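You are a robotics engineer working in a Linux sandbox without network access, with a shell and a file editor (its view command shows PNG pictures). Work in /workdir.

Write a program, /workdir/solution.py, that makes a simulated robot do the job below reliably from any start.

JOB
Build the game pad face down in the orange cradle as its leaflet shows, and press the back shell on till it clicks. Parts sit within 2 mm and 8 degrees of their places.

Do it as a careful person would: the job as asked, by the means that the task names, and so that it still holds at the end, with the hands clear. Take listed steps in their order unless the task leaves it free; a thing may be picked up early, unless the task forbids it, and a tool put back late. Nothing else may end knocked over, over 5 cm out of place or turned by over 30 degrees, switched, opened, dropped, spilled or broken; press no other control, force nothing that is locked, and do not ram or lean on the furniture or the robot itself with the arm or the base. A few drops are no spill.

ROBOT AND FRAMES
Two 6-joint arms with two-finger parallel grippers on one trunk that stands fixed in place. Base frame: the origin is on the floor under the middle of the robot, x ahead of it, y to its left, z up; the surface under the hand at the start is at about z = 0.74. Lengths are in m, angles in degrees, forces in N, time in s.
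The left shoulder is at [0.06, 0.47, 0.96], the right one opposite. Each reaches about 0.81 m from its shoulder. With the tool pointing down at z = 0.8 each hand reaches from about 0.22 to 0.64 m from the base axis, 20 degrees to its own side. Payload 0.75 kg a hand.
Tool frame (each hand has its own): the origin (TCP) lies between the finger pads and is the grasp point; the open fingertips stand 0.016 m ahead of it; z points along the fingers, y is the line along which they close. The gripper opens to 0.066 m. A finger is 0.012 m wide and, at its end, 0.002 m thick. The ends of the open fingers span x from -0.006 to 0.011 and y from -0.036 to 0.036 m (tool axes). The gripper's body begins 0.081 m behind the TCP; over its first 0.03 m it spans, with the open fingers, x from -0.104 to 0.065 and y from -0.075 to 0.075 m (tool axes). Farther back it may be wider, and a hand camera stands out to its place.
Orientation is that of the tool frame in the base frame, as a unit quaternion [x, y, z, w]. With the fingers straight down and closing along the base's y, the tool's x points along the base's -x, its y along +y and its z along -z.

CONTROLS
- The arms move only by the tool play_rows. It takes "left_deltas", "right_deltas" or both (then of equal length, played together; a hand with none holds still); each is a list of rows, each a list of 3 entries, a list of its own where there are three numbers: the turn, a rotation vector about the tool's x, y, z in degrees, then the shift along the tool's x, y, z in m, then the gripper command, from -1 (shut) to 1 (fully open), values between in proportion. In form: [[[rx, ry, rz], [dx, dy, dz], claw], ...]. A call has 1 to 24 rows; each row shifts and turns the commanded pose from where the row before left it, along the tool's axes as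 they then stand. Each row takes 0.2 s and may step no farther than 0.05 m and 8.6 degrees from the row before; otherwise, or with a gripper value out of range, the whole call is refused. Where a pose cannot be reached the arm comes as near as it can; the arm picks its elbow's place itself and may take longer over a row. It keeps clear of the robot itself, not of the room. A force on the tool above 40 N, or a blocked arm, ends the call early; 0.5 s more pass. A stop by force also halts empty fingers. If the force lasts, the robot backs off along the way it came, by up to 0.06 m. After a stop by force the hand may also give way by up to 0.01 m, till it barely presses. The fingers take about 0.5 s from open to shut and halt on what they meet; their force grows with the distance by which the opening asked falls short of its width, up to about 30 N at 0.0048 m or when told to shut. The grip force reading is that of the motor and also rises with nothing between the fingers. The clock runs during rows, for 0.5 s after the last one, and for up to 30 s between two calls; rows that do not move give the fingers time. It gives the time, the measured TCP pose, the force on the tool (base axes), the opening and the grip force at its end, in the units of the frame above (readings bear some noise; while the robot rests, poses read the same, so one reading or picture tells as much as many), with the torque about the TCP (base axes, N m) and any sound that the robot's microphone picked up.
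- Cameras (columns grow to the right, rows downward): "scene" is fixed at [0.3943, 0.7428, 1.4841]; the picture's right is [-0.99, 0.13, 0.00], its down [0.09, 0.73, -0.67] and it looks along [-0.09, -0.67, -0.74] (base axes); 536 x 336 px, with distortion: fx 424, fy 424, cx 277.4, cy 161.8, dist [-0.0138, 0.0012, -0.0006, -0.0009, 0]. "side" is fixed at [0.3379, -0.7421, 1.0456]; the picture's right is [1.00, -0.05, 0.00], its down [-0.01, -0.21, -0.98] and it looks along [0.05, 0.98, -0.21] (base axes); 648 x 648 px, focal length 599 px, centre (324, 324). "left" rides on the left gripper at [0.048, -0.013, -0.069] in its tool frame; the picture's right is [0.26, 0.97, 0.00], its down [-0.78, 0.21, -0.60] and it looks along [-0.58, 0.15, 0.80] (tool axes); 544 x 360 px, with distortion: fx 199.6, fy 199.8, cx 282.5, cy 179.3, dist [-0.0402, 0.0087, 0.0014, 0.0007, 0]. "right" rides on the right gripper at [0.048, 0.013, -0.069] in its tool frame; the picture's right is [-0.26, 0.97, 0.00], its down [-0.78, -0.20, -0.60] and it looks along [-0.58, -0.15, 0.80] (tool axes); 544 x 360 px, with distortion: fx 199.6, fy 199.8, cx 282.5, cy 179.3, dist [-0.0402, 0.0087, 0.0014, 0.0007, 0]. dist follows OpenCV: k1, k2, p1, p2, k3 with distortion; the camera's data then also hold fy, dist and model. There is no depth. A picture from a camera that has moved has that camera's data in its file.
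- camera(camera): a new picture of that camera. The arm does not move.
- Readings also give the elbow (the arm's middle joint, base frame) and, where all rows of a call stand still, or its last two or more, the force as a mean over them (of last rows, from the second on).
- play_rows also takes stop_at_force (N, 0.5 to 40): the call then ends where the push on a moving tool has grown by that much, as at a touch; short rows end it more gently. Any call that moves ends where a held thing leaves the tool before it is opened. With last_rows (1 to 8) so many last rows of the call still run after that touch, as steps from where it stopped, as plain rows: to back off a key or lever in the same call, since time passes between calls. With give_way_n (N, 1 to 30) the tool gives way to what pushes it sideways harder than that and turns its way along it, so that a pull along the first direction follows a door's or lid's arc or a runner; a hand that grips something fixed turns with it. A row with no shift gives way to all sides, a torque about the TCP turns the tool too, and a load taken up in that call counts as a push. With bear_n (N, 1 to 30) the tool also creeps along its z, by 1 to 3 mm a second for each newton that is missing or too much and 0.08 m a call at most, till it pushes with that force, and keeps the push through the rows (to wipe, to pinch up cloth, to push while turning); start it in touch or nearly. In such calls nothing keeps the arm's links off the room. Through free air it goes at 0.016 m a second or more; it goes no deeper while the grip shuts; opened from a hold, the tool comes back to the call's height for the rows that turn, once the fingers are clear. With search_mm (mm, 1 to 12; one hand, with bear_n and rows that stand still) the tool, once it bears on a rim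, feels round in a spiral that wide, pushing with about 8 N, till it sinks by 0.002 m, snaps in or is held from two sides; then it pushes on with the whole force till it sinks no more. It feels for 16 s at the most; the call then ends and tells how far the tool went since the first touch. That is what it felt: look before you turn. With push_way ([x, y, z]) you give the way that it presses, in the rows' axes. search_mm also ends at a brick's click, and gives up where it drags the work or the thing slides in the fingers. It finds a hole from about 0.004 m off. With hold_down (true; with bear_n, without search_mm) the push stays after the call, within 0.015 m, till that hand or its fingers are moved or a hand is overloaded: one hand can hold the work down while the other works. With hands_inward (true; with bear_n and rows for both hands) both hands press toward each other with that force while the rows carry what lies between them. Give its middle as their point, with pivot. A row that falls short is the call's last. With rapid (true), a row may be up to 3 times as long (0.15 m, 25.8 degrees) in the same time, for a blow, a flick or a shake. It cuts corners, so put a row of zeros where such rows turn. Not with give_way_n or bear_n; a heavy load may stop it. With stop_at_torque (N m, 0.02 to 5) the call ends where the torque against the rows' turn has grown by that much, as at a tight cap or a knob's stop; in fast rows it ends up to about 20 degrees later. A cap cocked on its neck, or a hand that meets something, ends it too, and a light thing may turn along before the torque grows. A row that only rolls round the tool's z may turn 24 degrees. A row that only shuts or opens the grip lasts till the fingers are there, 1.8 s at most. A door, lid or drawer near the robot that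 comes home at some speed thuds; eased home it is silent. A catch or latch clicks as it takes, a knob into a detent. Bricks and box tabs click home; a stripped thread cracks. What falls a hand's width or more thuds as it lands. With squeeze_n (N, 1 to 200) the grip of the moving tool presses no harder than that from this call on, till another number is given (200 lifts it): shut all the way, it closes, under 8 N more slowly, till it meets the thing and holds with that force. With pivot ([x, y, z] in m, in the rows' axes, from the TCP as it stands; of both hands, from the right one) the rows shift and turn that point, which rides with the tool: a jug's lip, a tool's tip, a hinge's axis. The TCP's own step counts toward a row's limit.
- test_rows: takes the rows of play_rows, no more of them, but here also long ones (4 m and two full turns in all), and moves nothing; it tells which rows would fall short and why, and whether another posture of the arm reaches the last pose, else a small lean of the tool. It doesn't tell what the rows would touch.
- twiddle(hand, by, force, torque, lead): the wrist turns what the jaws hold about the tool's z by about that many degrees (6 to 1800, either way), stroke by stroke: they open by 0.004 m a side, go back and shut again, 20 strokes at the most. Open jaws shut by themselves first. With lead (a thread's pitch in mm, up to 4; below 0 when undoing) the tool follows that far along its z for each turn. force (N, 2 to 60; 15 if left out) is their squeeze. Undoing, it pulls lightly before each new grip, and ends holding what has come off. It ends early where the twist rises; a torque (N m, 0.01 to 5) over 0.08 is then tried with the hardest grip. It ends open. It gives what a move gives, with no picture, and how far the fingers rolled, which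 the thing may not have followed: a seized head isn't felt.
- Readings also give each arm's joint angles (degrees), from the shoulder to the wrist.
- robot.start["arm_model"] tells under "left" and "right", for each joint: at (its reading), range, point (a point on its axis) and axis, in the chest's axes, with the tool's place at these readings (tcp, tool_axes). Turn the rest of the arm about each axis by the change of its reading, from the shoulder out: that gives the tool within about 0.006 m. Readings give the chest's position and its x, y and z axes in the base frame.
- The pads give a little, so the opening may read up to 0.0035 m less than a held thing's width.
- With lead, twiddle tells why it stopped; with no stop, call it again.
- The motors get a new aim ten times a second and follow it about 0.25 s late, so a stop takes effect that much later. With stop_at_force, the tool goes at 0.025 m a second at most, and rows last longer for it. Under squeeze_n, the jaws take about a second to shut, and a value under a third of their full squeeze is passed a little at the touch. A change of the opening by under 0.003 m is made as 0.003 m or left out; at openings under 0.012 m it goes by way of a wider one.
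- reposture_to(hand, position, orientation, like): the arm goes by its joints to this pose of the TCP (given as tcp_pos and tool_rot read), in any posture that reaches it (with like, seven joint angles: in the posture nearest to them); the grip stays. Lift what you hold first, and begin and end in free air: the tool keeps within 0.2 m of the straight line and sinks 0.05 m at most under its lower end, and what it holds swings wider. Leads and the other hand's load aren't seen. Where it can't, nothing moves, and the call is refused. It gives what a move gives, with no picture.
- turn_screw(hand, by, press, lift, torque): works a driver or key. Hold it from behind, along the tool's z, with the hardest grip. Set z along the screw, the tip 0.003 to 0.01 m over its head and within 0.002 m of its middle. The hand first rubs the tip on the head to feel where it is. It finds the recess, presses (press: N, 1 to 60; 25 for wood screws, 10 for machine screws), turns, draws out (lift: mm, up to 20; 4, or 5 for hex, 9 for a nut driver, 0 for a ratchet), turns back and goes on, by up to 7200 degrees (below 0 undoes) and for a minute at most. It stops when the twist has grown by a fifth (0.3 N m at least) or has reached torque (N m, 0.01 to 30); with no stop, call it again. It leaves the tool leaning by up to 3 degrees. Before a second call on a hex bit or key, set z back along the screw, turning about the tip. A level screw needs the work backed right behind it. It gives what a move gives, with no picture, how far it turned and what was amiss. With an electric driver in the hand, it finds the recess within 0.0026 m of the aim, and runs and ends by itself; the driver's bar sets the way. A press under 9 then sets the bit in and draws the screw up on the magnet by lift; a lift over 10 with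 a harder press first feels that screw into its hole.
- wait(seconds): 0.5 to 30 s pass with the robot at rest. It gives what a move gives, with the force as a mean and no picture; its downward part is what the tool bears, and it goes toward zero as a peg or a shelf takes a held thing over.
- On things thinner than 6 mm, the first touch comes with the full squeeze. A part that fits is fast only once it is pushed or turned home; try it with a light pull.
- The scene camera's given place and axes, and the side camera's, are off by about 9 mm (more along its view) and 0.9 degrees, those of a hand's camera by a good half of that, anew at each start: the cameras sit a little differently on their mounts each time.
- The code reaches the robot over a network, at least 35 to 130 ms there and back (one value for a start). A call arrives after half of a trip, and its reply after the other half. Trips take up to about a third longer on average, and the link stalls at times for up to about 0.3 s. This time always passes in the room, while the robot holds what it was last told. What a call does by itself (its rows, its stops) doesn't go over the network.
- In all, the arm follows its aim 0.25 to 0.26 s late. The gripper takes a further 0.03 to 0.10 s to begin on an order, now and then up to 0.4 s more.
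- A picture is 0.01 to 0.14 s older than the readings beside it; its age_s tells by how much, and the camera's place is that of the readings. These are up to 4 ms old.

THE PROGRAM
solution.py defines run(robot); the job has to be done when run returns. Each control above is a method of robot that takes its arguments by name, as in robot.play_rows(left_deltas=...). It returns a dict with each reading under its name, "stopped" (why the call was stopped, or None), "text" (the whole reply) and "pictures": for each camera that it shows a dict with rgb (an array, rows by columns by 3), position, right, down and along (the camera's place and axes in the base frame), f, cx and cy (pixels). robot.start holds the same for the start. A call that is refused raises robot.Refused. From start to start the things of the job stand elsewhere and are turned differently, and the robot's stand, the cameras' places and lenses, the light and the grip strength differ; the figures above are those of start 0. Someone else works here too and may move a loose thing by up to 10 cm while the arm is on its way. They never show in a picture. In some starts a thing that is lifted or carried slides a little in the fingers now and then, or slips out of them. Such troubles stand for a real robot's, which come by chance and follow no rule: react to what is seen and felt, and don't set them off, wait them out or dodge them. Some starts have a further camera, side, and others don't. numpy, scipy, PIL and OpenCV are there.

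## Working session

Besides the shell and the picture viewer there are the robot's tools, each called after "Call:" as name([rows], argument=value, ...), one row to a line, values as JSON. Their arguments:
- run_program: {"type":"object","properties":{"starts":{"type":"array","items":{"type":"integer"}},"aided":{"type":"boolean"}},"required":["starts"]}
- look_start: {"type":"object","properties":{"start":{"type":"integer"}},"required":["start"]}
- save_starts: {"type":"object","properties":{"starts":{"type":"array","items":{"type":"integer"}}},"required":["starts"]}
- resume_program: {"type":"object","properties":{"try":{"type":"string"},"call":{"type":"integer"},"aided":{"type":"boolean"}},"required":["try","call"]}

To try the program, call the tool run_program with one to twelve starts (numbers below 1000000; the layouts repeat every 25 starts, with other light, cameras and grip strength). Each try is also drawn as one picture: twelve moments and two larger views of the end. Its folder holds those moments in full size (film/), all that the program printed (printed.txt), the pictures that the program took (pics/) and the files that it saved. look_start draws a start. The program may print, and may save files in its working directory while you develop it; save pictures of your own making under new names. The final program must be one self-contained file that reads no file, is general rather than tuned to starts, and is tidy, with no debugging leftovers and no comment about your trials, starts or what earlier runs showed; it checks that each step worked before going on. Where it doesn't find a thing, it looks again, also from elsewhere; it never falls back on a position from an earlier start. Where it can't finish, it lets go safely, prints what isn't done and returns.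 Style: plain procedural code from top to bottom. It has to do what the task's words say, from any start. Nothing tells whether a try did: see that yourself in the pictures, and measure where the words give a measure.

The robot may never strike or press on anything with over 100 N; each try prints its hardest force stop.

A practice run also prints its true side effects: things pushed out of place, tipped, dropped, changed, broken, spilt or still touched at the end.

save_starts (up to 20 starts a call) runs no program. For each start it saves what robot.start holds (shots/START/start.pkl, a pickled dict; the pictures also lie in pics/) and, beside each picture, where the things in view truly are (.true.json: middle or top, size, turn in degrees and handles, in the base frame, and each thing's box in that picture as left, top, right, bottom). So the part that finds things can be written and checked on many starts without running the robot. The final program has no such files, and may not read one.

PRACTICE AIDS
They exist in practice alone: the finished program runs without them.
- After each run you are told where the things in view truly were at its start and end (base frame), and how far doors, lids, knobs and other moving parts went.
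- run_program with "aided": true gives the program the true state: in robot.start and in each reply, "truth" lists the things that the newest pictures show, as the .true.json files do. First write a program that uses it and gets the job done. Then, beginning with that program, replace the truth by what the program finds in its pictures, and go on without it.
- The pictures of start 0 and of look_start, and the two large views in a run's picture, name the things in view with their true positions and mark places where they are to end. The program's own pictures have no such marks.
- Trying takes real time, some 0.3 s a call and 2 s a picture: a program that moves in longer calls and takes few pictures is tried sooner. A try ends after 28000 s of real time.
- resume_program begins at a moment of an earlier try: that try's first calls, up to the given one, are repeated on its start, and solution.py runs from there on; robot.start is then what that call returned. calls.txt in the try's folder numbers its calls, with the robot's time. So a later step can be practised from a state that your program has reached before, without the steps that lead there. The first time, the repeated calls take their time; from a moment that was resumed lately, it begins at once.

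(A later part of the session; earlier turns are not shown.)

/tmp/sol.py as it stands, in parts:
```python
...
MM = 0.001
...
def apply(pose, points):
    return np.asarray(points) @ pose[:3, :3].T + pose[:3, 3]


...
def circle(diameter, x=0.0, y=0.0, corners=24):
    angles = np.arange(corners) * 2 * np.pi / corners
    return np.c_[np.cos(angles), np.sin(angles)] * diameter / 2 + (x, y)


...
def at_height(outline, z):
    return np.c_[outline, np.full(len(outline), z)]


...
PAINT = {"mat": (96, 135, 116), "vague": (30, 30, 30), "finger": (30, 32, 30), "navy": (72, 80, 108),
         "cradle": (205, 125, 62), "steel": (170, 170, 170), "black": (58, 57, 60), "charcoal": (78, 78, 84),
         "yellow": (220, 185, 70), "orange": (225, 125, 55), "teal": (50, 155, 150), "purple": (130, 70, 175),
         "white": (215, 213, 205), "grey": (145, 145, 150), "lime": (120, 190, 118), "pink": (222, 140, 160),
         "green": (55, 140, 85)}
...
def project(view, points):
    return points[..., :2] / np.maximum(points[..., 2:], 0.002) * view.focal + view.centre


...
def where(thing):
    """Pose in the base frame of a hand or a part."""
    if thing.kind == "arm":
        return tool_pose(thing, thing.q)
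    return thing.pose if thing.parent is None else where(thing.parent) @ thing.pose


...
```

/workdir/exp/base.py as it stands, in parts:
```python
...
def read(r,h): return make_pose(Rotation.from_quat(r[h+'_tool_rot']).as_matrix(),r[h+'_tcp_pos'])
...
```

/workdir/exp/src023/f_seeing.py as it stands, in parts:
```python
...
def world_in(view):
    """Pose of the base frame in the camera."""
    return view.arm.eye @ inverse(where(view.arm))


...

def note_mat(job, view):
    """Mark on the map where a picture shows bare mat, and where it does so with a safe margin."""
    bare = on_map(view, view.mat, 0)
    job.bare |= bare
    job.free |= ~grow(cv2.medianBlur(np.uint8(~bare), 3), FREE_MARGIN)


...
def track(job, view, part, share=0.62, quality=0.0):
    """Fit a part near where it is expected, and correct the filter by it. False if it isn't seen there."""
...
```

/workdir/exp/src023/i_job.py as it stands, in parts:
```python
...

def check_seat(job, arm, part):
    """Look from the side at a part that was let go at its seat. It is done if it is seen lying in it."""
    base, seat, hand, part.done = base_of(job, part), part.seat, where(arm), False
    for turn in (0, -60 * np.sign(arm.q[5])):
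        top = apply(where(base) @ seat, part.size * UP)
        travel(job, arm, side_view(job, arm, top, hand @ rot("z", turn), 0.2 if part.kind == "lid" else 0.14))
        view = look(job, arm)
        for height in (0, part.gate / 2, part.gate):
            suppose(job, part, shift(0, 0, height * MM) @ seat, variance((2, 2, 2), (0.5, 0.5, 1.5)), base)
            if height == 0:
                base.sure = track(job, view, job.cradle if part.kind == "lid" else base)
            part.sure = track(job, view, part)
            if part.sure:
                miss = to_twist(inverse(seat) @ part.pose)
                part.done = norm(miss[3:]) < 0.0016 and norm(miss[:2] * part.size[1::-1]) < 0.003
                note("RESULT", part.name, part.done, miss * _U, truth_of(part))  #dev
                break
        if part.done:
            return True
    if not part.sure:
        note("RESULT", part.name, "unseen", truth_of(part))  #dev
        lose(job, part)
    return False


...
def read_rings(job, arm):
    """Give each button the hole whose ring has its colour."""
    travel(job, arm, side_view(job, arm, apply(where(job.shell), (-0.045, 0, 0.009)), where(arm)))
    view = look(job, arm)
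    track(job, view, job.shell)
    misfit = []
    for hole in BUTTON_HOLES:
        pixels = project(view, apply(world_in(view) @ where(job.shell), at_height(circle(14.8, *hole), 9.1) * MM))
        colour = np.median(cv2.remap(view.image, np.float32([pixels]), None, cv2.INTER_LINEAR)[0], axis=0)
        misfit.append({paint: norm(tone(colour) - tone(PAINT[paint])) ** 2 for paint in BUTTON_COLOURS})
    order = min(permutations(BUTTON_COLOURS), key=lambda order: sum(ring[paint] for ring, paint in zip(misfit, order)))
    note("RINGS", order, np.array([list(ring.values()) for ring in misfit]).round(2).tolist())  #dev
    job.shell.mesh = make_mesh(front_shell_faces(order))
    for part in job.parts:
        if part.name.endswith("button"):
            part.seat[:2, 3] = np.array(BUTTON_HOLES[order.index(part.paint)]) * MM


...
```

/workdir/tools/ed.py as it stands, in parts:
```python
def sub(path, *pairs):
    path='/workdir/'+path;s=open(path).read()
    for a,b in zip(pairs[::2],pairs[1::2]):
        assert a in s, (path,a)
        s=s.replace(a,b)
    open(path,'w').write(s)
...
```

```bash
cd /workdir && export OMP_NUM_THREADS=1 OPENBLAS_NUM_THREADS=1; python tools/dropsum.py 023 | cut -c1-330
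```

```text
start100 25 front shell  TRUE [368, 73, 761] y-67 t6 p0/0 M p0/0 M p0/0 M GAVE UP109
start102 26 front shell  TRUE [392, 37, 752] y-91 t0 p0/0 c g shellOK
start102 193 orange button  TRUE [337, -197, 764] y-41 t81 shellOK p82/3 c g OK
start102 240 teal button  TRUE [473, -10, 755] y-80 t0 OK
start102 260 white button  TRUE [473, -10, 755] y-80 t0 shellOK p180/32 c STOP No285 D p99/15 M p0/0 c g g g OK
start102 388 menu contact pad  TRUE [356, 17, 742] y-92 t0 p0/0 c g OK
start102 438 direction contact pad  TRUE [415, -85, 757] y45 t31 shellOK p32/1 c g OK
start102 528 circuit board  TRUE [344, -120, 762] y-92 t0 p0/0 c g OK
start103 26 front shell  TRUE [450, 86, 767] y-97 t14 p15/2 M p15/2 M p15/2 M p15/2 M p15/2 M p15/2 M p15/2 M GAVE UP153
start104 26 front shell  TRUE [442, 155, 752] y-102 t0 p0/5 c D p0/1 c g shellOK
start104 159 direction key  TRUE [654, -109, 754] y68 t78 p0/6 M p0/7 M p0/6 M GAVE UP245
start104 258 orange button  TRUE [527, -55, 761] y-155 t80 no p82/7 F278 p82/10 F288 p82/20 c g OK
start104 334 teal button  TRUE [523, -10, 755] y28 t0 p80/19 M p80/19 M p80/19 M p80/20 M p80/20 M p80/19 M p80/19 M GAVE UP367
start104 470 direction contact pad  TRUE [375, 84, 742] y-19 t0 p0/1 c g OK
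start104 515 button contact pad  TRUE [460, -12, 752] y-98 t23 no p23/3 c g OK
start104 561 circuit board  TRUE [321, -161, 753] y-100 t0 p0/0 c g OK
start104 604 back shell  TRUE [449, -86, 766] y132 t22 p21/1 c g no OK
start116 76 first menu key  TRUE [515, -243, 747] y105 t0 no p80/3 c g OK
start116 127 second menu key  TRUE [502, -106, 755] y-91 t0 no p3/0 F145 p80/30 M p79/36 M p81/36 M p13/28 F183 p15/21 F196 p14/30 F206 GAVE UP207
start116 223 direction key  TRUE [596, -165, 747] y-144 t0 shellOK p0/0 c g g g g D p0/0 c g g g g D shellOK p0/0 c g g g g D p0/1 c g g g g D p0/1 c g g g g D p0/2 c g g g g D p0/2 c g g g g D GAVE UP694
start116 759 white button  TRUE [523, -60, 755] y-143 t0 shellOK p6/0 M p80/4 c g OK
start116 818 purple button  TRUE [504, -225, 747] y-130 t180 p180/57 c F843 p180/47 M p180/45 c D p80/5 c g OK
start116 911 menu contact pad  TRUE [479, -109, 758] y-90 t70 no p68/5 M p64/5 M p65/6 M GAVE UP934
start116 947 direction contact pad  TRUE [433, -14, 742] y-98 t0 shellOK p1/1 c g g g g D shellno p0/0 F1037 p5/1 F1046 p5/1 c g g g g D p7/1 c g g g g D p8/2 c g g shellno shellno p3/0 c g g g g D GAVE UP1272
start117 30 front shell  TRUE [398, -55, 762] y-59 t7 p7/0 M p7/0 M GAVE UP90
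start121 27 front shell  TRUE [460, 137, 752] y-110 t0 p0/4 c g shellOK
start121 73 first menu key  TRUE [613, -125, 747] y-53 t0 shellOK p0/1 c g OK
start121 169 orange button  TRUE [592, -61, 747] y63 t80 shellOK p80/18 c D p80/6 c g OK
start121 238 teal button  TRUE [449, -78, 747] y97 t180 shellOK p180/33 c D p80/9 c D p0/0 c g OK
start121 322 white button  TRUE [507, -28, 765] y-25 t105 OK
start121 342 purple button  TRUE [441, -124, 748] y-78 t0 shellOK p0/24 c g g g g D p80/5 c g g g g D p0/0 c g g g g D p80/4 c g g g g D p0/1 c g g g g D p0/1 c g g g g D p0/2 M GAVE UP769
start121 781 menu contact pad  TRUE [446, -57, 742] y-95 t0 p0/0 c g OK
start121 828 direction contact pad  TRUE [380, 18, 742] y-176 t0 p0/1 c g OK
start147 56 first menu key  TRUE [351, 24, 744] y13 t80 p80/5 c g OK
start147 150 direction key  TRUE [453, -94, 771] y96 t164 shellOK p58/1 c g g g g D p180/31 c D p80/5 c D p0/0 c g OK
start147 304 orange button  TRUE [482, -257, 747] y160 t81 p80/5 c D p0/0 c g OK
start147 415 white button  TRUE [473, -60, 755] y-119 t0 no p97/37 M p67/16 M p1/2 M p92/43 M p80/15 M p80/6 M p98/39 F470 p92/17 M p92/16 M GAVE UP483
start147 495 purple button  TRUE [473, -80, 755] y119 t0 no p1/0 c g OK
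start147 545 menu contact pad  TRUE [286, -99, 749] y-104 t23 shellOK p23/0 c g OK
start147 591 direction contact pad  TRUE [406, -39, 751] y-81 t21 p21/0 c g OK
start147 639 button contact pad  TRUE [296, -8, 748] y-86 t15 p15/0 c g g g no no p10/1 c g D p0/0 c g no p16/4 c TRUE [463, -79, 769] y90 t4 p4/2 F799 shellOK p4/5 c F814 p4/5 F824 GAVE UP825
start147 836 circuit board  TRUE [399, -139, 753] y-93 t23 p23/0 c g g g g D p1/0 c g g g g D p0/0 F994 p1/1 c g g no no p2/0 c g g no p3/0 c g g g g D p1/1 F1164 GAVE UP1165
start147 1176 back shell  TRUE [366, -231, 748] y-91 t0 p0/0 c g OK
```

```bash
cd /workdir && export OMP_NUM_THREADS=1 OPENBLAS_NUM_THREADS=1; python - <<'E'
exec(open('/workdir/tools/ed.py').read())
sub('src/f_seeing.py','''def note_mat(job, view):''','''def colour_at(view, part, outline, height):
    """The colour that a picture shows along an outline on a part, at this height (mm) in the part's frame."""
    pixels = project(view, apply(world_in(view) @ where(part), at_height(outline, height) * MM))
    return np.median(cv2.remap(view.image, np.float32([pixels]), None, cv2.INTER_LINEAR)[0], axis=0)


def note_mat(job, view):''')
sub('src/i_job.py','''        pixels = project(view, apply(world_in(view) @ where(job.shell), at_height(circle(14.8, *hole), 9.1) * MM))
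        colour = np.median(cv2.remap(view.image, np.float32([pixels]), None, cv2.INTER_LINEAR)[0], axis=0)
''','''        colour = colour_at(view, job.shell, circle(14.8, *hole), 9.1)
''','''            part.sure = track(job, view, part)
            if part.sure:
                miss =''','''            part.sure = not shows_hole(view, part) and track(job, view, part)
            if part.sure:
                miss =''','''def check_seat(job, arm, part):''','''def shows_hole(view, part):
    """Whether a picture is as dark as an empty hole where a key's top should be."""
    return (part.kind == "key"
            and colour_at(view, part, circle(5), part.size[2] / MM).sum() < 0.33 * sum(PAINT[part.paint]))


def check_seat(job, arm, part):''')
E
python tools/build.py; cp -r src exp/src024
```

```text
1946 lines
```

Call:
run_program(starts=[201,205,206,207,209,210,211,212,213,214,215,219], aided=true)

```text
start 201: the program ran to its end; ended at 572 s after 422 calls; force stops 0; side effects: none; picture: runs/024_start201/film.png
truly, at the start (base frame, m): front shell middle [0.358, 0.082, 0.752], turned -96.0 degrees; direction key middle [0.479, 0.237, 0.747], turned -80.0 degrees; pad button middle [0.227, -0.08, 0.747], turned 67.0 degrees; pad button middle [0.455, 0.12, 0.747], turned -156.0 degrees; pad button middle [0.354, -0.24, 0.747], turned 46.0 degrees; pad button middle [0.513, -0.125, 0.747], turned -52.0 degrees; menu key middle [0.323, 0.219, 0.747], turned 103.0 degrees; menu key middle [0.557, 0.007, 0.747], turned 53.0 degrees; direction contact pad middle [0.263, 0.099, 0.75], turned -70.0 degrees; button contact pad middle [0.279, 0.027, 0.75], turned -87.0 degrees; menu contact pad middle [0.247, -0.031, 0.742], turned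 -111.0 degrees; pad circuit board middle [0.265, -0.186, 0.753], turned -73.0 degrees; back shell middle [0.358, -0.112, 0.748], turned 88.0 degrees; pink cloth middle [0.466, 0.383, 0.759], its own corners [[0.438, 0.344, 0.741], [0.393, 0.415, 0.76], [0.396, 0.357, 0.757], [0.597, 0.319, 0.757]], 23% lying open; clock oscillator middle [0.415, -0.375, 0.751], turned -90.0 degrees; program chip middle [0.47, -0.375, 0.749], turned -90.0 degrees
truly, at the end (base frame, m): front shell middle [0.463, -0.065, 0.763], turned -90.0 degrees; direction key middle [0.463, -0.11, 0.755], turned -90.0 degrees; pad button middle [0.473, -0.01, 0.755], turned -50.0 degrees; pad button middle [0.473, -0.03, 0.755], turned 164.0 degrees; pad button middle [0.453, -0.01, 0.755], turned -57.0 degrees; pad button middle [0.453, -0.03, 0.755], turned -42.0 degrees; menu key middle [0.452, -0.075, 0.755], turned -90.0 degrees; menu key middle [0.452, -0.056, 0.755], turned 90.0 degrees; direction contact pad middle [0.463, -0.11, 0.765], turned 90.0 degrees; button contact pad middle [0.463, -0.02, 0.765], turned 90.0 degrees; menu contact pad middle [0.458, -0.065, 0.765], turned -91.0 degrees; pad circuit board middle [0.462, -0.065, 0.772], turned -90.0 degrees; back shell middle [0.463, -0.065, 0.774], turned 90.0 degrees; relay middle [0.415, -0.44, 0.758], turned -90.0 degrees; memory module middle [0.36, -0.535, 0.757], turned -90.0 degrees; clock oscillator middle [0.415, -0.375, 0.751], turned -90.0 degrees
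The game pad is built and its back shell has clicked home.

start 205: the program ran to its end; ended at 630 s after 433 calls; force stops 0; side effects: none; picture: runs/024_start205/film.png
truly, at the start (base frame, m): front shell middle [0.408, 0.095, 0.752], turned -88.0 degrees; direction key middle [0.511, 0.219, 0.747], turned 161.0 degrees; pad button middle [0.478, 0.159, 0.747], turned 6.0 degrees; pad button middle [0.347, -0.184, 0.747], turned -23.0 degrees; pad button middle [0.588, -0.01, 0.747], turned 59.0 degrees; pad button middle [0.62, -0.046, 0.747], turned 71.0 degrees; menu key middle [0.346, 0.267, 0.747], turned 76.0 degrees; menu key middle [0.481, 0.277, 0.747], turned 54.0 degrees; direction contact pad middle [0.324, 0.215, 0.749], turned -88.0 degrees; button contact pad middle [0.414, 0.223, 0.742], turned -84.0 degrees; menu contact pad middle [0.321, 0.12, 0.75], turned -64.0 degrees; pad circuit board middle [0.321, -0.061, 0.753], turned -97.0 degrees; back shell middle [0.428, -0.117, 0.748], turned -87.0 degrees; pink cloth middle [0.516, 0.483, 0.759], its own corners [[0.488, 0.444, 0.741], [0.443, 0.515, 0.76], [0.446, 0.457, 0.757], [0.647, 0.419, 0.757]], 23% lying open; clock oscillator middle [0.465, -0.275, 0.751], turned -90.0 degrees
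truly, at the end (base frame, m): front shell middle [0.513, 0.035, 0.763], turned -90.0 degrees; direction key middle [0.512, -0.01, 0.755], turned 90.0 degrees; pad button middle [0.523, 0.09, 0.755], turned -146.0 degrees; pad button middle [0.523, 0.07, 0.755], turned -170.0 degrees; pad button middle [0.503, 0.09, 0.755], turned -151.0 degrees; pad button middle [0.503, 0.07, 0.755], turned -107.0 degrees; menu key middle [0.501, 0.026, 0.755], turned 90.0 degrees; menu key middle [0.502, 0.045, 0.755], turned 90.0 degrees; direction contact pad middle [0.513, -0.009, 0.765], turned 90.0 degrees; button contact pad middle [0.513, 0.08, 0.765], turned -90.0 degrees; menu contact pad middle [0.508, 0.035, 0.765], turned -90.0 degrees; pad circuit board middle [0.513, 0.035, 0.772], turned -90.0 degrees; back shell middle [0.513, 0.035, 0.774], turned -90.0 degrees; memory module middle [0.41, -0.435, 0.757], turned -90.0 degrees; memory module middle [0.465, -0.435, 0.757], turned -90.0 degrees; relay middle [0.465, -0.34, 0.758], turned -90.0 degrees
The game pad is built and its back shell has clicked home.

start 206: the program ran to its end; ended at 567 s after 394 calls; force stops 0; side effects: none; picture: runs/024_start206/film.png
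truly, at the start (base frame, m): front shell middle [0.535, 0.232, 0.752], turned 21.0 degrees; direction key middle [0.468, 0.078, 0.747], turned -91.0 degrees; pad button middle [0.383, -0.275, 0.747], turned 61.0 degrees; pad button middle [0.54, -0.142, 0.747], turned 48.0 degrees; pad button middle [0.578, -0.097, 0.747], turned 46.0 degrees; pad button middle [0.225, -0.093, 0.747], turned 88.0 degrees; menu key middle [0.224, 0.028, 0.747], turned -74.0 degrees; menu key middle [0.537, -0.003, 0.747], turned -136.0 degrees; direction contact pad middle [0.369, 0.004, 0.742], turned -74.0 degrees; button contact pad middle [0.297, 0.027, 0.748], turned -95.0 degrees; menu contact pad middle [0.254, -0.037, 0.747], turned -100.0 degrees; pad circuit board middle [0.274, -0.167, 0.753], turned -89.0 degrees; back shell middle [0.362, -0.127, 0.748], turned -76.0 degrees; clock oscillator middle [0.415, -0.375, 0.751], turned -90.0 degrees; program chip middle [0.47, -0.375, 0.749], turned -90.0 degrees; relay middle [0.415, -0.44, 0.758], turned -90.0 degrees
truly, at the end (base frame, m): front shell middle [0.463, -0.065, 0.763], turned -90.0 degrees; direction key middle [0.462, -0.11, 0.755], turned 90.0 degrees; pad button middle [0.473, -0.011, 0.755], turned 134.0 degrees; pad button middle [0.473, -0.03, 0.755], turned 62.0 degrees; pad button middle [0.452, -0.01, 0.755], turned 65.0 degrees; pad button middle [0.452, -0.03, 0.755], turned 5.0 degrees; menu key middle [0.451, -0.056, 0.755], turned 90.0 degrees; menu key middle [0.451, -0.075, 0.755], turned -90.0 degrees; direction contact pad middle [0.463, -0.111, 0.765], turned -90.0 degrees; button contact pad middle [0.463, -0.02, 0.765], turned -90.0 degrees; menu contact pad middle [0.458, -0.065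, 0.765], turned -90.0 degrees; pad circuit board middle [0.462, -0.065, 0.772], turned -90.0 degrees; back shell middle [0.463, -0.065, 0.774], turned 90.0 degrees; relay middle [0.415, -0.44, 0.758], turned -90.0 degrees; memory module middle [0.36, -0.535, 0.757], turned -90.0 degrees; clock oscillator middle [0.415, -0.375, 0.751], turned -90.0 degrees
The game pad is built and its back shell has clicked home.

start 207: the program ran to its end; ended at 522 s after 398 calls; force stops 0; side effects: none; picture: runs/024_start207/film.png
truly, at the start (base frame, m): front shell middle [0.351, 0.158, 0.752], turned 19.0 degrees; direction key middle [0.485, -0.361, 0.747], turned -176.0 degrees; pad button middle [0.209, -0.279, 0.747], turned 161.0 degrees; pad button middle [0.566, -0.163, 0.747], turned -123.0 degrees; pad button middle [0.311, -0.389, 0.747], turned -110.0 degrees; pad button middle [0.583, -0.205, 0.747], turned 19.0 degrees; menu key middle [0.463, 0.038, 0.747], turned 32.0 degrees; menu key middle [0.56, -0.11, 0.747], turned -171.0 degrees; direction contact pad middle [0.357, -0.013, 0.742], turned -128.0 degrees; button contact pad middle [0.359, -0.116, 0.742], turned -96.0 degrees; menu contact pad middle [0.261, -0.094, 0.748], turned -93.0 degrees; pad circuit board middle [0.258, -0.282, 0.753], turned -91.0 degrees; back shell middle [0.346, -0.256, 0.748], turned 94.0 degrees; pink cloth middle [0.466, 0.283, 0.759], its own corners [[0.438, 0.244, 0.741], [0.393, 0.315, 0.76], [0.396, 0.257, 0.757], [0.597, 0.219, 0.757]], 23% lying open; clock oscillator middle [0.415, -0.475, 0.751], turned -90.0 degrees; program chip middle [0.47, -0.475, 0.749], turned -90.0 degrees
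truly, at the end (base frame, m): front shell middle [0.463, -0.165, 0.763], turned -90.0 degrees; direction key middle [0.463, -0.21, 0.755], turned -90.0 degrees; pad button middle [0.473, -0.11, 0.755], turned 90.0 degrees; pad button middle [0.477, -0.147, 0.761], turned 105.0 degrees; pad button middle [0.453, -0.11, 0.755], turned -52.0 degrees; pad button middle [0.453, -0.13, 0.755], turned 51.0 degrees; menu key middle [0.452, -0.174, 0.755], turned -90.0 degrees; menu key middle [0.452, -0.155, 0.755], turned 90.0 degrees; direction contact pad middle [0.463, -0.21, 0.765], turned 90.0 degrees; button contact pad middle [0.463, -0.12, 0.765], turned 90.0 degrees; menu contact pad middle [0.458, -0.165, 0.765], turned -91.0 degrees; pad circuit board middle [0.463, -0.165, 0.774], turned -90.0 degrees; back shell middle [0.463, -0.165, 0.774], turned 90.0 degrees; contact cleaner can middle [0.283, 0.515, 0.792], turned -90.0 degrees; grease pot middle [0.283, 0.577, 0.765], turned -90.0 degrees; clock oscillator middle [0.415, -0.475, 0.751], turned -90.0 degrees
The game pad is built and its back shell has clicked home.

start 209: the program ran to its end; ended at 620 s after 431 calls; force stops 0; side effects: none; picture: runs/024_start209/film.png
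truly, at the start (base frame, m): front shell middle [0.431, 0.213, 0.752], turned -134.0 degrees; direction key middle [0.569, 0.162, 0.747], turned 116.0 degrees; pad button middle [0.342, -0.074, 0.747], turned 4.0 degrees; pad button middle [0.577, 0.045, 0.747], turned 65.0 degrees; pad button middle [0.561, -0.104, 0.747], turned -88.0 degrees; pad button middle [0.542, -0.265, 0.747], turned -11.0 degrees; menu key middle [0.602, 0.229, 0.747], turned 141.0 degrees; menu key middle [0.495, -0.207, 0.747], turned -45.0 degrees; direction contact pad middle [0.365, 0.057, 0.742], turned -116.0 degrees; button contact pad middle [0.293, 0.099, 0.748], turned -89.0 degrees; menu contact pad middle [0.26, -0.011, 0.742], turned -82.0 degrees; pad circuit board middle [0.246, -0.161, 0.75], turned -90.0 degrees; back shell middle [0.35, -0.2, 0.748], turned -96.0 degrees; pink cloth middle [0.466, 0.383, 0.759], its own corners [[0.438, 0.344, 0.741], [0.393, 0.415, 0.76], [0.396, 0.357, 0.757], [0.597, 0.319, 0.757]], 23% lying open; clock oscillator middle [0.415, -0.375, 0.751], turned -90.0 degrees; program chip middle [0.47, -0.375, 0.749], turned -90.0 degrees
truly, at the end (base frame, m): front shell middle [0.463, -0.065, 0.763], turned -90.0 degrees; direction key middle [0.463, -0.11, 0.755], turned 90.0 degrees; pad button middle [0.473, -0.01, 0.755], turned -108.0 degrees; pad button middle [0.473, -0.031, 0.755], turned 72.0 degrees; pad button middle [0.453, -0.01, 0.755], turned -96.0 degrees; pad button middle [0.453, -0.03, 0.755], turned -11.0 degrees; menu key middle [0.452, -0.075, 0.755], turned 90.0 degrees; menu key middle [0.452, -0.056, 0.755], turned 90.0 degrees; direction contact pad middle [0.463, -0.11, 0.765], turned 90.0 degrees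; button contact pad middle [0.463, -0.02, 0.765], turned -90.0 degrees; menu contact pad middle [0.458, -0.065, 0.765], turned -92.0 degrees; pad circuit board middle [0.463, -0.066, 0.772], turned -90.0 degrees; back shell middle [0.463, -0.065, 0.774], turned 90.0 degrees; relay middle [0.415, -0.44, 0.758], turned -90.0 degrees; memory module middle [0.36, -0.535, 0.757], turned -90.0 degrees; clock oscillator middle [0.415, -0.375, 0.751], turned -90.0 degrees
The game pad is built and its back shell has clicked home.

start 210: the program ran to its end; ended at 574 s after 432 calls; force stops 0; side effects: none; picture: runs/024_start210/film.png
truly, at the start (base frame, m): front shell middle [0.365, 0.121, 0.752], turned -84.0 degrees; direction key middle [0.503, 0.241, 0.747], turned 47.0 degrees; pad button middle [0.547, -0.167, 0.747], turned 11.0 degrees; pad button middle [0.473, 0.186, 0.747], turned 175.0 degrees; pad button middle [0.538, -0.095, 0.747], turned -76.0 degrees; pad button middle [0.499, -0.12, 0.747], turned -124.0 degrees; menu key middle [0.56, 0.156, 0.747], turned -169.0 degrees; menu key middle [0.403, 0.353, 0.747], turned 153.0 degrees; direction contact pad middle [0.335, 0.258, 0.742], turned -112.0 degrees; button contact pad middle [0.286, 0.165, 0.742], turned -85.0 degrees; menu contact pad middle [0.255, 0.057, 0.747], turned -93.0 degrees; pad circuit board middle [0.248, -0.063, 0.751], turned -88.0 degrees; back shell middle [0.358, -0.09, 0.748], turned 84.0 degrees; pink cloth middle [0.466, 0.483, 0.759], its own corners [[0.438, 0.445, 0.741], [0.393, 0.515, 0.76], [0.396, 0.458, 0.757], [0.597, 0.42, 0.757]], 23% lying open; clock oscillator middle [0.415, -0.275, 0.751], turned -90.0 degrees; program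 chip middle [0.47, -0.275, 0.749], turned -90.0 degrees
truly, at the end (base frame, m): front shell middle [0.463, 0.036, 0.763], turned -90.0 degrees; direction key middle [0.463, -0.009, 0.755], turned -90.0 degrees; pad button middle [0.472, 0.09, 0.755], turned -43.0 degrees; pad button middle [0.473, 0.071, 0.755], turned 170.0 degrees; pad button middle [0.453, 0.091, 0.755], turned -50.0 degrees; pad button middle [0.452, 0.071, 0.755], turned -55.0 degrees; menu key middle [0.452, 0.045, 0.755], turned -90.0 degrees; menu key middle [0.451, 0.026, 0.755], turned -90.0 degrees; direction contact pad middle [0.463, -0.009, 0.765], turned 90.0 degrees; button contact pad middle [0.463, 0.08, 0.765], turned 91.0 degrees; menu contact pad middle [0.458, 0.035, 0.765], turned -90.0 degrees; pad circuit board middle [0.463, 0.035, 0.772], turned -90.0 degrees; back shell middle [0.463, 0.036, 0.774], turned 90.0 degrees; memory module middle [0.36, -0.435, 0.757], turned -90.0 degrees; memory module middle [0.415, -0.435, 0.757], turned -90.0 degrees; relay middle [0.415, -0.34, 0.758], turned -90.0 degrees
The game pad is built and its back shell has clicked home.

start 211: the program ran to its end; ended at 588 s after 434 calls; force stops 0; side effects: none; picture: runs/024_start211/film.png
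truly, at the start (base frame, m): front shell middle [0.394, 0.083, 0.752], turned -102.0 degrees; direction key middle [0.563, -0.011, 0.747], turned -137.0 degrees; pad button middle [0.583, -0.187, 0.747], turned -128.0 degrees; pad button middle [0.486, -0.212, 0.747], turned 83.0 degrees; pad button middle [0.539, -0.083, 0.747], turned -97.0 degrees; pad button middle [0.615, -0.277, 0.747], turned -32.0 degrees; menu key middle [0.525, -0.179, 0.747], turned -94.0 degrees; menu key middle [0.491, 0.07, 0.747], turned -114.0 degrees; direction contact pad middle [0.287, 0.16, 0.742], turned -76.0 degrees; button contact pad middle [0.249, 0.026, 0.748], turned -80.0 degrees; menu contact pad middle [0.266, -0.049, 0.75], turned -85.0 degrees; pad circuit board middle [0.268, -0.2, 0.753], turned -100.0 degrees; back shell middle [0.367, -0.147, 0.748], turned -82.0 degrees; clock oscillator middle [0.415, -0.375, 0.751], turned -90.0 degrees; program chip middle [0.47, -0.375, 0.749], turned -90.0 degrees; relay middle [0.415, -0.44, 0.758], turned -90.0 degrees
truly, at the end (base frame, m): front shell middle [0.463, -0.065, 0.763], turned -90.0 degrees; direction key middle [0.463, -0.11, 0.755], turned 180.0 degrees; pad button middle [0.473, -0.01, 0.755], turned -132.0 degrees; pad button middle [0.473, -0.03, 0.755], turned 89.0 degrees; pad button middle [0.453, -0.01, 0.755], turned -53.0 degrees; pad button middle [0.453, -0.031, 0.755], turned -22.0 degrees; menu key middle [0.452, -0.056, 0.755], turned -90.0 degrees; menu key middle [0.452, -0.075, 0.755], turned -88.0 degrees; direction contact pad middle [0.463, -0.11, 0.765], turned -90.0 degrees; button contact pad middle [0.463, -0.02, 0.765], turned 90.0 degrees; menu contact pad middle [0.458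, -0.066, 0.765], turned -89.0 degrees; pad circuit board middle [0.463, -0.065, 0.772], turned -90.0 degrees; back shell middle [0.463, -0.065, 0.774], turned 90.0 degrees; relay middle [0.415, -0.44, 0.758], turned -90.0 degrees; memory module middle [0.36, -0.535, 0.757], turned -90.0 degrees; clock oscillator middle [0.415, -0.375, 0.751], turned -90.0 degrees
The game pad is built and its back shell has clicked home.

start 212: the program ran to its end; ended at 556 s after 399 calls; force stops 0; side effects: none; picture: runs/024_start212/film.png
truly, at the start (base frame, m): front shell middle [0.461, 0.302, 0.752], turned 92.0 degrees; direction key middle [0.541, -0.029, 0.747], turned -41.0 degrees; pad button middle [0.506, -0.112, 0.747], turned 167.0 degrees; pad button middle [0.354, 0.097, 0.747], turned 46.0 degrees; pad button middle [0.377, 0.048, 0.747], turned 2.0 degrees; pad button middle [0.274, -0.178, 0.747], turned 129.0 degrees; menu key middle [0.533, 0.126, 0.747], turned -149.0 degrees; menu key middle [0.441, -0.159, 0.747], turned -54.0 degrees; direction contact pad middle [0.383, 0.254, 0.742], turned -92.0 degrees; button contact pad middle [0.365, 0.176, 0.742], turned -54.0 degrees; menu contact pad middle [0.232, 0.035, 0.742], turned -91.0 degrees; pad circuit board middle [0.298, -0.056, 0.751], turned -92.0 degrees; back shell middle [0.37, -0.068, 0.748], turned -88.0 degrees; clock oscillator middle [0.415, -0.275, 0.751], turned -90.0 degrees; program chip middle [0.47, -0.275, 0.749], turned -90.0 degrees; relay middle [0.415, -0.34, 0.758], turned -90.0 degrees
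truly, at the end (base frame, m): front shell middle [0.463, 0.035, 0.763], turned -90.0 degrees; direction key middle [0.463, -0.01, 0.755], turned -90.0 degrees; pad button middle [0.472, 0.09, 0.755], turned 80.0 degrees; pad button middle [0.472, 0.07, 0.755], turned 44.0 degrees; pad button middle [0.453, 0.091, 0.755], turned -23.0 degrees; pad button middle [0.452, 0.071, 0.755], turned -81.0 degrees; menu key middle [0.452, 0.026, 0.755], turned -90.0 degrees; menu key middle [0.451, 0.045, 0.755], turned 90.0 degrees; direction contact pad middle [0.463, -0.01, 0.765], turned 90.0 degrees; button contact pad middle [0.463, 0.08, 0.765], turned -90.0 degrees; menu contact pad middle [0.458, 0.035, 0.765], turned -90.0 degrees; pad circuit board middle [0.463, 0.035, 0.772], turned -90.0 degrees; back shell middle [0.463, 0.035, 0.774], turned -90.0 degrees; memory module middle [0.36, -0.435, 0.757], turned -90.0 degrees; memory module middle [0.415, -0.435, 0.757], turned -90.0 degrees; relay middle [0.415, -0.34, 0.758], turned -90.0 degrees
The game pad is built and its back shell has clicked home.

start 213: the program ran to its end; ended at 506 s after 378 calls; force stops 0; side effects: none; picture: runs/024_start213/film.png
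truly, at the start (base frame, m): front shell middle [0.355, 0.13, 0.752], turned -79.0 degrees; direction key middle [0.358, 0.373, 0.747], turned -156.0 degrees; pad button middle [0.551, -0.134, 0.747], turned 45.0 degrees; pad button middle [0.54, 0.06, 0.747], turned -138.0 degrees; pad button middle [0.485, 0.223, 0.747], turned -123.0 degrees; pad button middle [0.483, -0.112, 0.747], turned 178.0 degrees; menu key middle [0.426, 0.156, 0.747], turned 35.0 degrees; menu key middle [0.48, 0.278, 0.747], turned 13.0 degrees; direction contact pad middle [0.358, 0.314, 0.742], turned -87.0 degrees; button contact pad middle [0.249, 0.161, 0.742], turned -90.0 degrees; menu contact pad middle [0.272, 0.038, 0.748], turned -80.0 degrees; pad circuit board middle [0.267, -0.093, 0.753], turned -85.0 degrees; back shell middle [0.374, -0.083, 0.748], turned -85.0 degrees; pink cloth middle [0.466, 0.483, 0.759], its own corners [[0.438, 0.444, 0.741], [0.393, 0.515, 0.76], [0.396, 0.457, 0.757], [0.597, 0.419, 0.757]], 23% lying open; clock oscillator middle [0.415, -0.275, 0.751], turned -90.0 degrees; program chip middle [0.47, -0.275, 0.749], turned -90.0 degrees
truly, at the end (base frame, m): front shell middle [0.463, 0.035, 0.763], turned -90.0 degrees; direction key middle [0.463, -0.01, 0.755], turned -89.0 degrees; pad button middle [0.473, 0.09, 0.755], turned 132.0 degrees; pad button middle [0.472, 0.07, 0.755], turned -141.0 degrees; pad button middle [0.453, 0.09, 0.755], turned -130.0 degrees; pad button middle [0.453, 0.07, 0.755], turned -145.0 degrees; menu key middle [0.452, 0.045, 0.755], turned -90.0 degrees; menu key middle [0.452, 0.026, 0.755], turned 89.0 degrees; direction contact pad middle [0.463, -0.01, 0.765], turned 90.0 degrees; button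 contact pad middle [0.463, 0.08, 0.765], turned -90.0 degrees; menu contact pad middle [0.458, 0.035, 0.765], turned -90.0 degrees; pad circuit board middle [0.463, 0.036, 0.772], turned -90.0 degrees; back shell middle [0.463, 0.035, 0.774], turned -90.0 degrees; memory module middle [0.36, -0.435, 0.757], turned -90.0 degrees; memory module middle [0.415, -0.435, 0.757], turned -90.0 degrees; relay middle [0.415, -0.34, 0.758], turned -90.0 degrees
The game pad is built and its back shell has clicked home.

start 214: the program ran to its end; ended at 608 s after 439 calls; force stops 0; side effects: none; picture: runs/024_start214/film.png
truly, at the start (base frame, m): front shell middle [0.353, 0.037, 0.752], turned -94.0 degrees; direction key middle [0.367, 0.205, 0.747], turned -52.0 degrees; pad button middle [0.465, -0.236, 0.747], turned -170.0 degrees; pad button middle [0.551, 0.041, 0.747], turned 2.0 degrees; pad button middle [0.531, -0.226, 0.747], turned 50.0 degrees; pad button middle [0.515, -0.266, 0.747], turned -106.0 degrees; menu key middle [0.54, 0.243, 0.747], turned -14.0 degrees; menu key middle [0.223, -0.057, 0.747], turned -116.0 degrees; direction contact pad middle [0.26, 0.121, 0.748], turned -90.0 degrees; button contact pad middle [0.272, 0.045, 0.748], turned -87.0 degrees; menu contact pad middle [0.254, -0.011, 0.742], turned -88.0 degrees; pad circuit board middle [0.273, -0.18, 0.753], turned -90.0 degrees; back shell middle [0.352, -0.189, 0.748], turned -96.0 degrees; clock oscillator middle [0.415, -0.375, 0.751], turned -90.0 degrees; program chip middle [0.47, -0.375, 0.749], turned -90.0 degrees; pink cloth middle [0.466, 0.383, 0.759], its own corners [[0.438, 0.344, 0.741], [0.393, 0.415, 0.76], [0.396, 0.357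, 0.757], [0.597, 0.319, 0.757]], 23% lying open
truly, at the end (base frame, m): front shell middle [0.463, -0.065, 0.763], turned -90.0 degrees; direction key middle [0.463, -0.11, 0.755], turned -90.0 degrees; pad button middle [0.472, -0.01, 0.755], turned 59.0 degrees; pad button middle [0.473, -0.03, 0.755], turned -16.0 degrees; pad button middle [0.452, -0.01, 0.755], turned -18.0 degrees; pad button middle [0.452, -0.03, 0.755], turned 9.0 degrees; menu key middle [0.451, -0.075, 0.755], turned -90.0 degrees; menu key middle [0.451, -0.056, 0.755], turned 90.0 degrees; direction contact pad middle [0.462, -0.11, 0.765], turned 90.0 degrees; button contact pad middle [0.463, -0.02, 0.765], turned -90.0 degrees; menu contact pad middle [0.457, -0.065, 0.765], turned -90.0 degrees; pad circuit board middle [0.462, -0.065, 0.772], turned -90.0 degrees; back shell middle [0.463, -0.065, 0.774], turned 90.0 degrees; relay middle [0.415, -0.44, 0.758], turned -90.0 degrees; memory module middle [0.36, -0.535, 0.757], turned -90.0 degrees; clock oscillator middle [0.415, -0.375, 0.751], turned -90.0 degrees
The game pad is built and its back shell has clicked home.

start 215: the program ran to its end; ended at 677 s after 476 calls; force stops 0; side effects: none; picture: runs/024_start215/film.png
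truly, at the start (base frame, m): front shell middle [0.391, 0.276, 0.752], turned 160.0 degrees; direction key middle [0.638, 0.055, 0.747], turned 26.0 degrees; pad button middle [0.662, -0.095, 0.747], turned -105.0 degrees; pad button middle [0.625, -0.123, 0.747], turned -149.0 degrees; pad button middle [0.657, -0.18, 0.747], turned 29.0 degrees; pad button middle [0.436, -0.212, 0.747], turned -136.0 degrees; menu key middle [0.491, 0.149, 0.747], turned -105.0 degrees; menu key middle [0.468, 0.187, 0.747], turned -153.0 degrees; direction contact pad middle [0.425, 0.133, 0.742], turned -67.0 degrees; button contact pad middle [0.411, 0.059, 0.742], turned -69.0 degrees; menu contact pad middle [0.321, 0.01, 0.75], turned -126.0 degrees; pad circuit board middle [0.313, -0.117, 0.753], turned -86.0 degrees; back shell middle [0.405, -0.069, 0.748], turned -94.0 degrees; pink cloth middle [0.516, 0.433, 0.759], its own corners [[0.488, 0.394, 0.741], [0.443, 0.465, 0.76], [0.446, 0.407, 0.757], [0.647, 0.369, 0.757]], 23% lying open
truly, at the end (base frame, m): front shell middle [0.513, -0.015, 0.763], turned -90.0 degrees; direction key middle [0.513, -0.061, 0.755], turned -180.0 degrees; pad button middle [0.523, 0.039, 0.755], turned 105.0 degrees; pad button middle [0.523, 0.02, 0.755], turned -88.0 degrees; pad button middle [0.502, 0.04, 0.755], turned 46.0 degrees; pad button middle [0.503, 0.02, 0.755], turned -7.0 degrees; menu key middle [0.502, -0.025, 0.755], turned -90.0 degrees; menu key middle [0.501, -0.006, 0.755], turned -90.0 degrees; direction contact pad middle [0.513, -0.06, 0.765], turned 90.0 degrees; button contact pad middle [0.513, 0.03, 0.765], turned -90.0 degrees; menu contact pad middle [0.507, -0.015, 0.765], turned -90.0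 degrees; pad circuit board middle [0.512, -0.015, 0.772], turned -90.0 degrees; back shell middle [0.513, -0.015, 0.774], turned -90.0 degrees; memory module middle [0.41, -0.485, 0.757], turned -90.0 degrees; relay middle [0.465, -0.39, 0.758], turned -90.0 degrees; memory module middle [0.465, -0.485, 0.757], turned -90.0 degrees
The game pad is built and its back shell has clicked home.

start 219: the program ran to its end; ended at 630 s after 439 calls; force stops 0; side effects: none; picture: runs/024_start219/film.png
truly, at the start (base frame, m): front shell middle [0.444, 0.005, 0.752], turned 45.0 degrees; direction key middle [0.54, 0.189, 0.747], turned -56.0 degrees; pad button middle [0.613, -0.128, 0.747], turned 52.0 degrees; pad button middle [0.53, -0.306, 0.747], turned 89.0 degrees; pad button middle [0.417, -0.141, 0.747], turned 2.0 degrees; pad button middle [0.487, -0.268, 0.747], turned -3.0 degrees; menu key middle [0.297, -0.008, 0.747], turned -2.0 degrees; menu key middle [0.582, -0.211, 0.747], turned 69.0 degrees; direction contact pad middle [0.375, 0.141, 0.742], turned -78.0 degrees; button contact pad middle [0.305, 0.035, 0.749], turned -93.0 degrees; menu contact pad middle [0.366, -0.111, 0.742], turned -96.0 degrees; pad circuit board middle [0.302, -0.21, 0.752], turned -94.0 degrees; back shell middle [0.406, -0.253, 0.748], turned -95.0 degrees; clock oscillator middle [0.465, -0.425, 0.751], turned -90.0 degrees; program chip middle [0.52, -0.425, 0.749], turned -90.0 degrees; relay middle [0.465, -0.49, 0.758], turned -90.0 degrees
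truly, at the end (base frame, m): front shell middle [0.513, -0.115, 0.763], turned -90.0 degrees; direction key middle [0.513, -0.16, 0.755], turned -90.0 degrees; pad button middle [0.523, -0.06, 0.755], turned 101.0 degrees; pad button middle [0.523, -0.08, 0.755], turned -152.0 degrees; pad button middle [0.503, -0.08, 0.755], turned -111.0 degrees; menu key middle [0.502, -0.125, 0.755], turned -90.0 degrees; direction contact pad middle [0.513, -0.16, 0.765], turned -90.0 degrees; button contact pad middle [0.513, -0.07, 0.765], turned 90.0 degrees; menu contact pad middle [0.508, -0.115, 0.765], turned -89.0 degrees; pad circuit board middle [0.513, -0.115, 0.772], turned -90.0 degrees; back shell middle [0.513, -0.115, 0.774], turned 90.0 degrees; contact cleaner can middle [0.333, 0.565, 0.792], turned -90.0 degrees; clock oscillator middle [0.465, -0.425, 0.751], turned -90.0 degrees; relay middle [0.465, -0.49, 0.758], turned -90.0 degrees; memory module middle [0.41, -0.585, 0.757], turned -90.0 degrees; grease pot middle [0.333, 0.627, 0.765], turned -90.0 degrees
The game pad is built and its back shell has clicked home.
```

```bash
cd /workdir && export OMP_NUM_THREADS=1 OPENBLAS_NUM_THREADS=1; python tools/sum.py 024 | cut -c1-420; grep -n "=====\|RESULT" runs/024_start207/notes.txt | cut -c1-170
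```

```text
024_start201 otwp fro@16:cg<no38><no40>cg seckey@87:cDcg dir@133:cDcg tea@204:cgr bac@379:cg<no400>ppppppp(snap)p | [422] real 684.30 cpu 62.30
024_start205 otwp firkey@41:cgr seckey@68:cgr dir@94:csg ora@118:cgr tea@146:cDcg whi@191:cD<nopick225>cg pur@251:cDcg menpad@297:cgrrr bac@399:<moved401>cgp(snap)p | [433] real 708.51 cpu 81.94
024_start206 otwp fro@16:<moved18>cg seckey@84:cgr dir@110:cDcg pur@229:csgr menpad@253:cDcgr bac@364:cgp(snap)p | [394] real 647.29 cpu 71.92
024_start207 otwp fro@16:cDcg firkey@55:cgr dir@108:cgr pur@237:cgr menpad@261:cgrr butpad@313:cgrr bac@365:cgrpp(snap)p | [398] real 642.53 cpu 54.05
024_start209 otwp fro@16:cgr seckey@68:cDcg dir@112:<moved115>cDcgrrr ora@164:cgr tea@189:cgr menpad@266:cgr dirpad@291:cDcg cir@362:cDcg bac@400:cgpp(snap)p | [431] real 684.93 cpu 68.40
024_start210 otwp fro@16:cgrr ora@114:cDcg whi@182:csDcgr pur@229:cgr menpad@258:<moved260>cDcgr butpad@331:cgr cir@357:cDcgrr bac@401:cg<no421>p(snap)p | [432] real 666.64 cpu 69.24
024_start211 otwp firkey@41:cgrrr seckey@70:cDcg ora@145:cgrr tea@176:cgr whi@206:cgrrrrrgrrrr pur@250:cgr dirpad@304:cDcg bac@401:cgpp(snap)p | [434] real 655.11 cpu 58.98
024_start212 otwp seckey@67:cgr dir@96:cgrrr ora@124:cDcg menpad@248:cDcg bac@366:cg<no388>p(snap)p | [399] real 627.65 cpu 58.71
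024_start213 otwp firkey@41:cgr ora@116:cDcg tea@159:<moved164>cg whi@193:cgr pur@219:cgr butpad@294:cgr bac@349:cgp(snap)p | [378] real 576.60 cpu 55.57
024_start214 otwp fro@16:cgr firkey@44:csg seckey@68:cDcg dir@118:cDcg menpad@260:cgr dirpad@285:cDcg butpad@328:<moved331>cgrrr cir@360:csDcg bac@406:cg<no428>p(snap)p | [439] real 693.78 cpu 72.92
024_start215 otwp seckey@64:cgrrr dir@91:cDcgr ora@134:cDcg whi@209:<moved212>cgr pur@242:cgr menpad@272:cgrrrrrgrrrrrgrrrrrgrrrr dirpad@334:cD<nopick363><reach364>cg butpad@393:csg bac@445:cg<no465>p(snap)p | [476] real 828.85 cpu 73.40
024_start219 otwp fro@16:cgrrr seckey@74:cgrrr dir@109:cDcgr ora@155:cgr whi@204:<nopick211>cg menpad@263:cgr dirpad@289:cDcg butpad@335:c<nopick346>cgr cir@375:cgrr bac@403:cg<no427>pp(snap)p | [439] real 704.89 cpu 64.53
111:[16] ===== front shell t 35.30
164:[53] RESULT front shell True [-0.27 -0.05  0.09  0.15 -0.05  0.39] TRUE [463, -165, 763] y-90 t0
167:[55] ===== first menu key t 87.10
199:[81] RESULT first menu key True [ 0.02 -0.08  0.1  -0.04 -0.04  0.25] TRUE [452, -156, 755] y91 t0
200:[81] ===== second menu key t 123.10
235:[108] RESULT second menu key True [-0.2  -0.02  0.15 -0.03 -0.02  0.19] TRUE [452, -175, 755] y-89 t0
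236:[108] ===== direction key t 155.90
272:[136] RESULT direction key True [-0.37  0.07 -1.05 -0.29  0.13 -0.08] TRUE [463, -210, 755] y-90 t0
273:[136] ===== orange button t 187.70
389:[187] RESULT orange button True [ 0.29  0.14  0.14 -0.   -0.15  0.22] TRUE [473, -110, 755] y100 t0
390:[187] ===== teal button t 258.50
419:[211] RESULT teal button True [-0.03  0.13  0.16  0.06  0.05 -0.48] TRUE [473, -130, 755] y-123 t0
420:[211] ===== white button t 285.10
452:[237] RESULT white button True [-0.15 -0.08  0.42 -0.08  0.04  0.53] TRUE [453, -110, 755] y-69 t0
453:[237] ===== purple button t 315.90
483:[261] RESULT purple button True [ 0.4   0.11 -0.37  0.03 -0.22 -0.37] TRUE [452, -130, 755] y47 t0
484:[261] ===== menu contact pad t 343.40
520:[288] RESULT menu contact pad True [ 0.99  0.15  0.15 -0.16  0.19  1.13] TRUE [459, -165, 765] y-90 t1
521:[288] ===== direction contact pad t 376.50
553:[313] RESULT direction contact pad True [-0.15 -0.    0.42  0.14 -0.1   0.82] TRUE [463, -210, 765] y90 t0
554:[313] ===== button contact pad t 408.80
589:[341] RESULT button contact pad True [ 0.03 -0.38  0.14  0.09  0.09  1.23] TRUE [464, -120, 765] y90 t0
590:[341] ===== circuit board t 445.90
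624:[365] RESULT circuit board True [ 0.75  0.51 -0.05  0.24  0.32  0.68] TRUE [464, -166, 774] y-90 t2
625:[365] ===== back shell t 474.80
658:[389] RESULT back shell True [ 0.57 -0.93 -0.07  0.33 -0.03  0.01] TRUE [463, -165, 775] y90 t0
```

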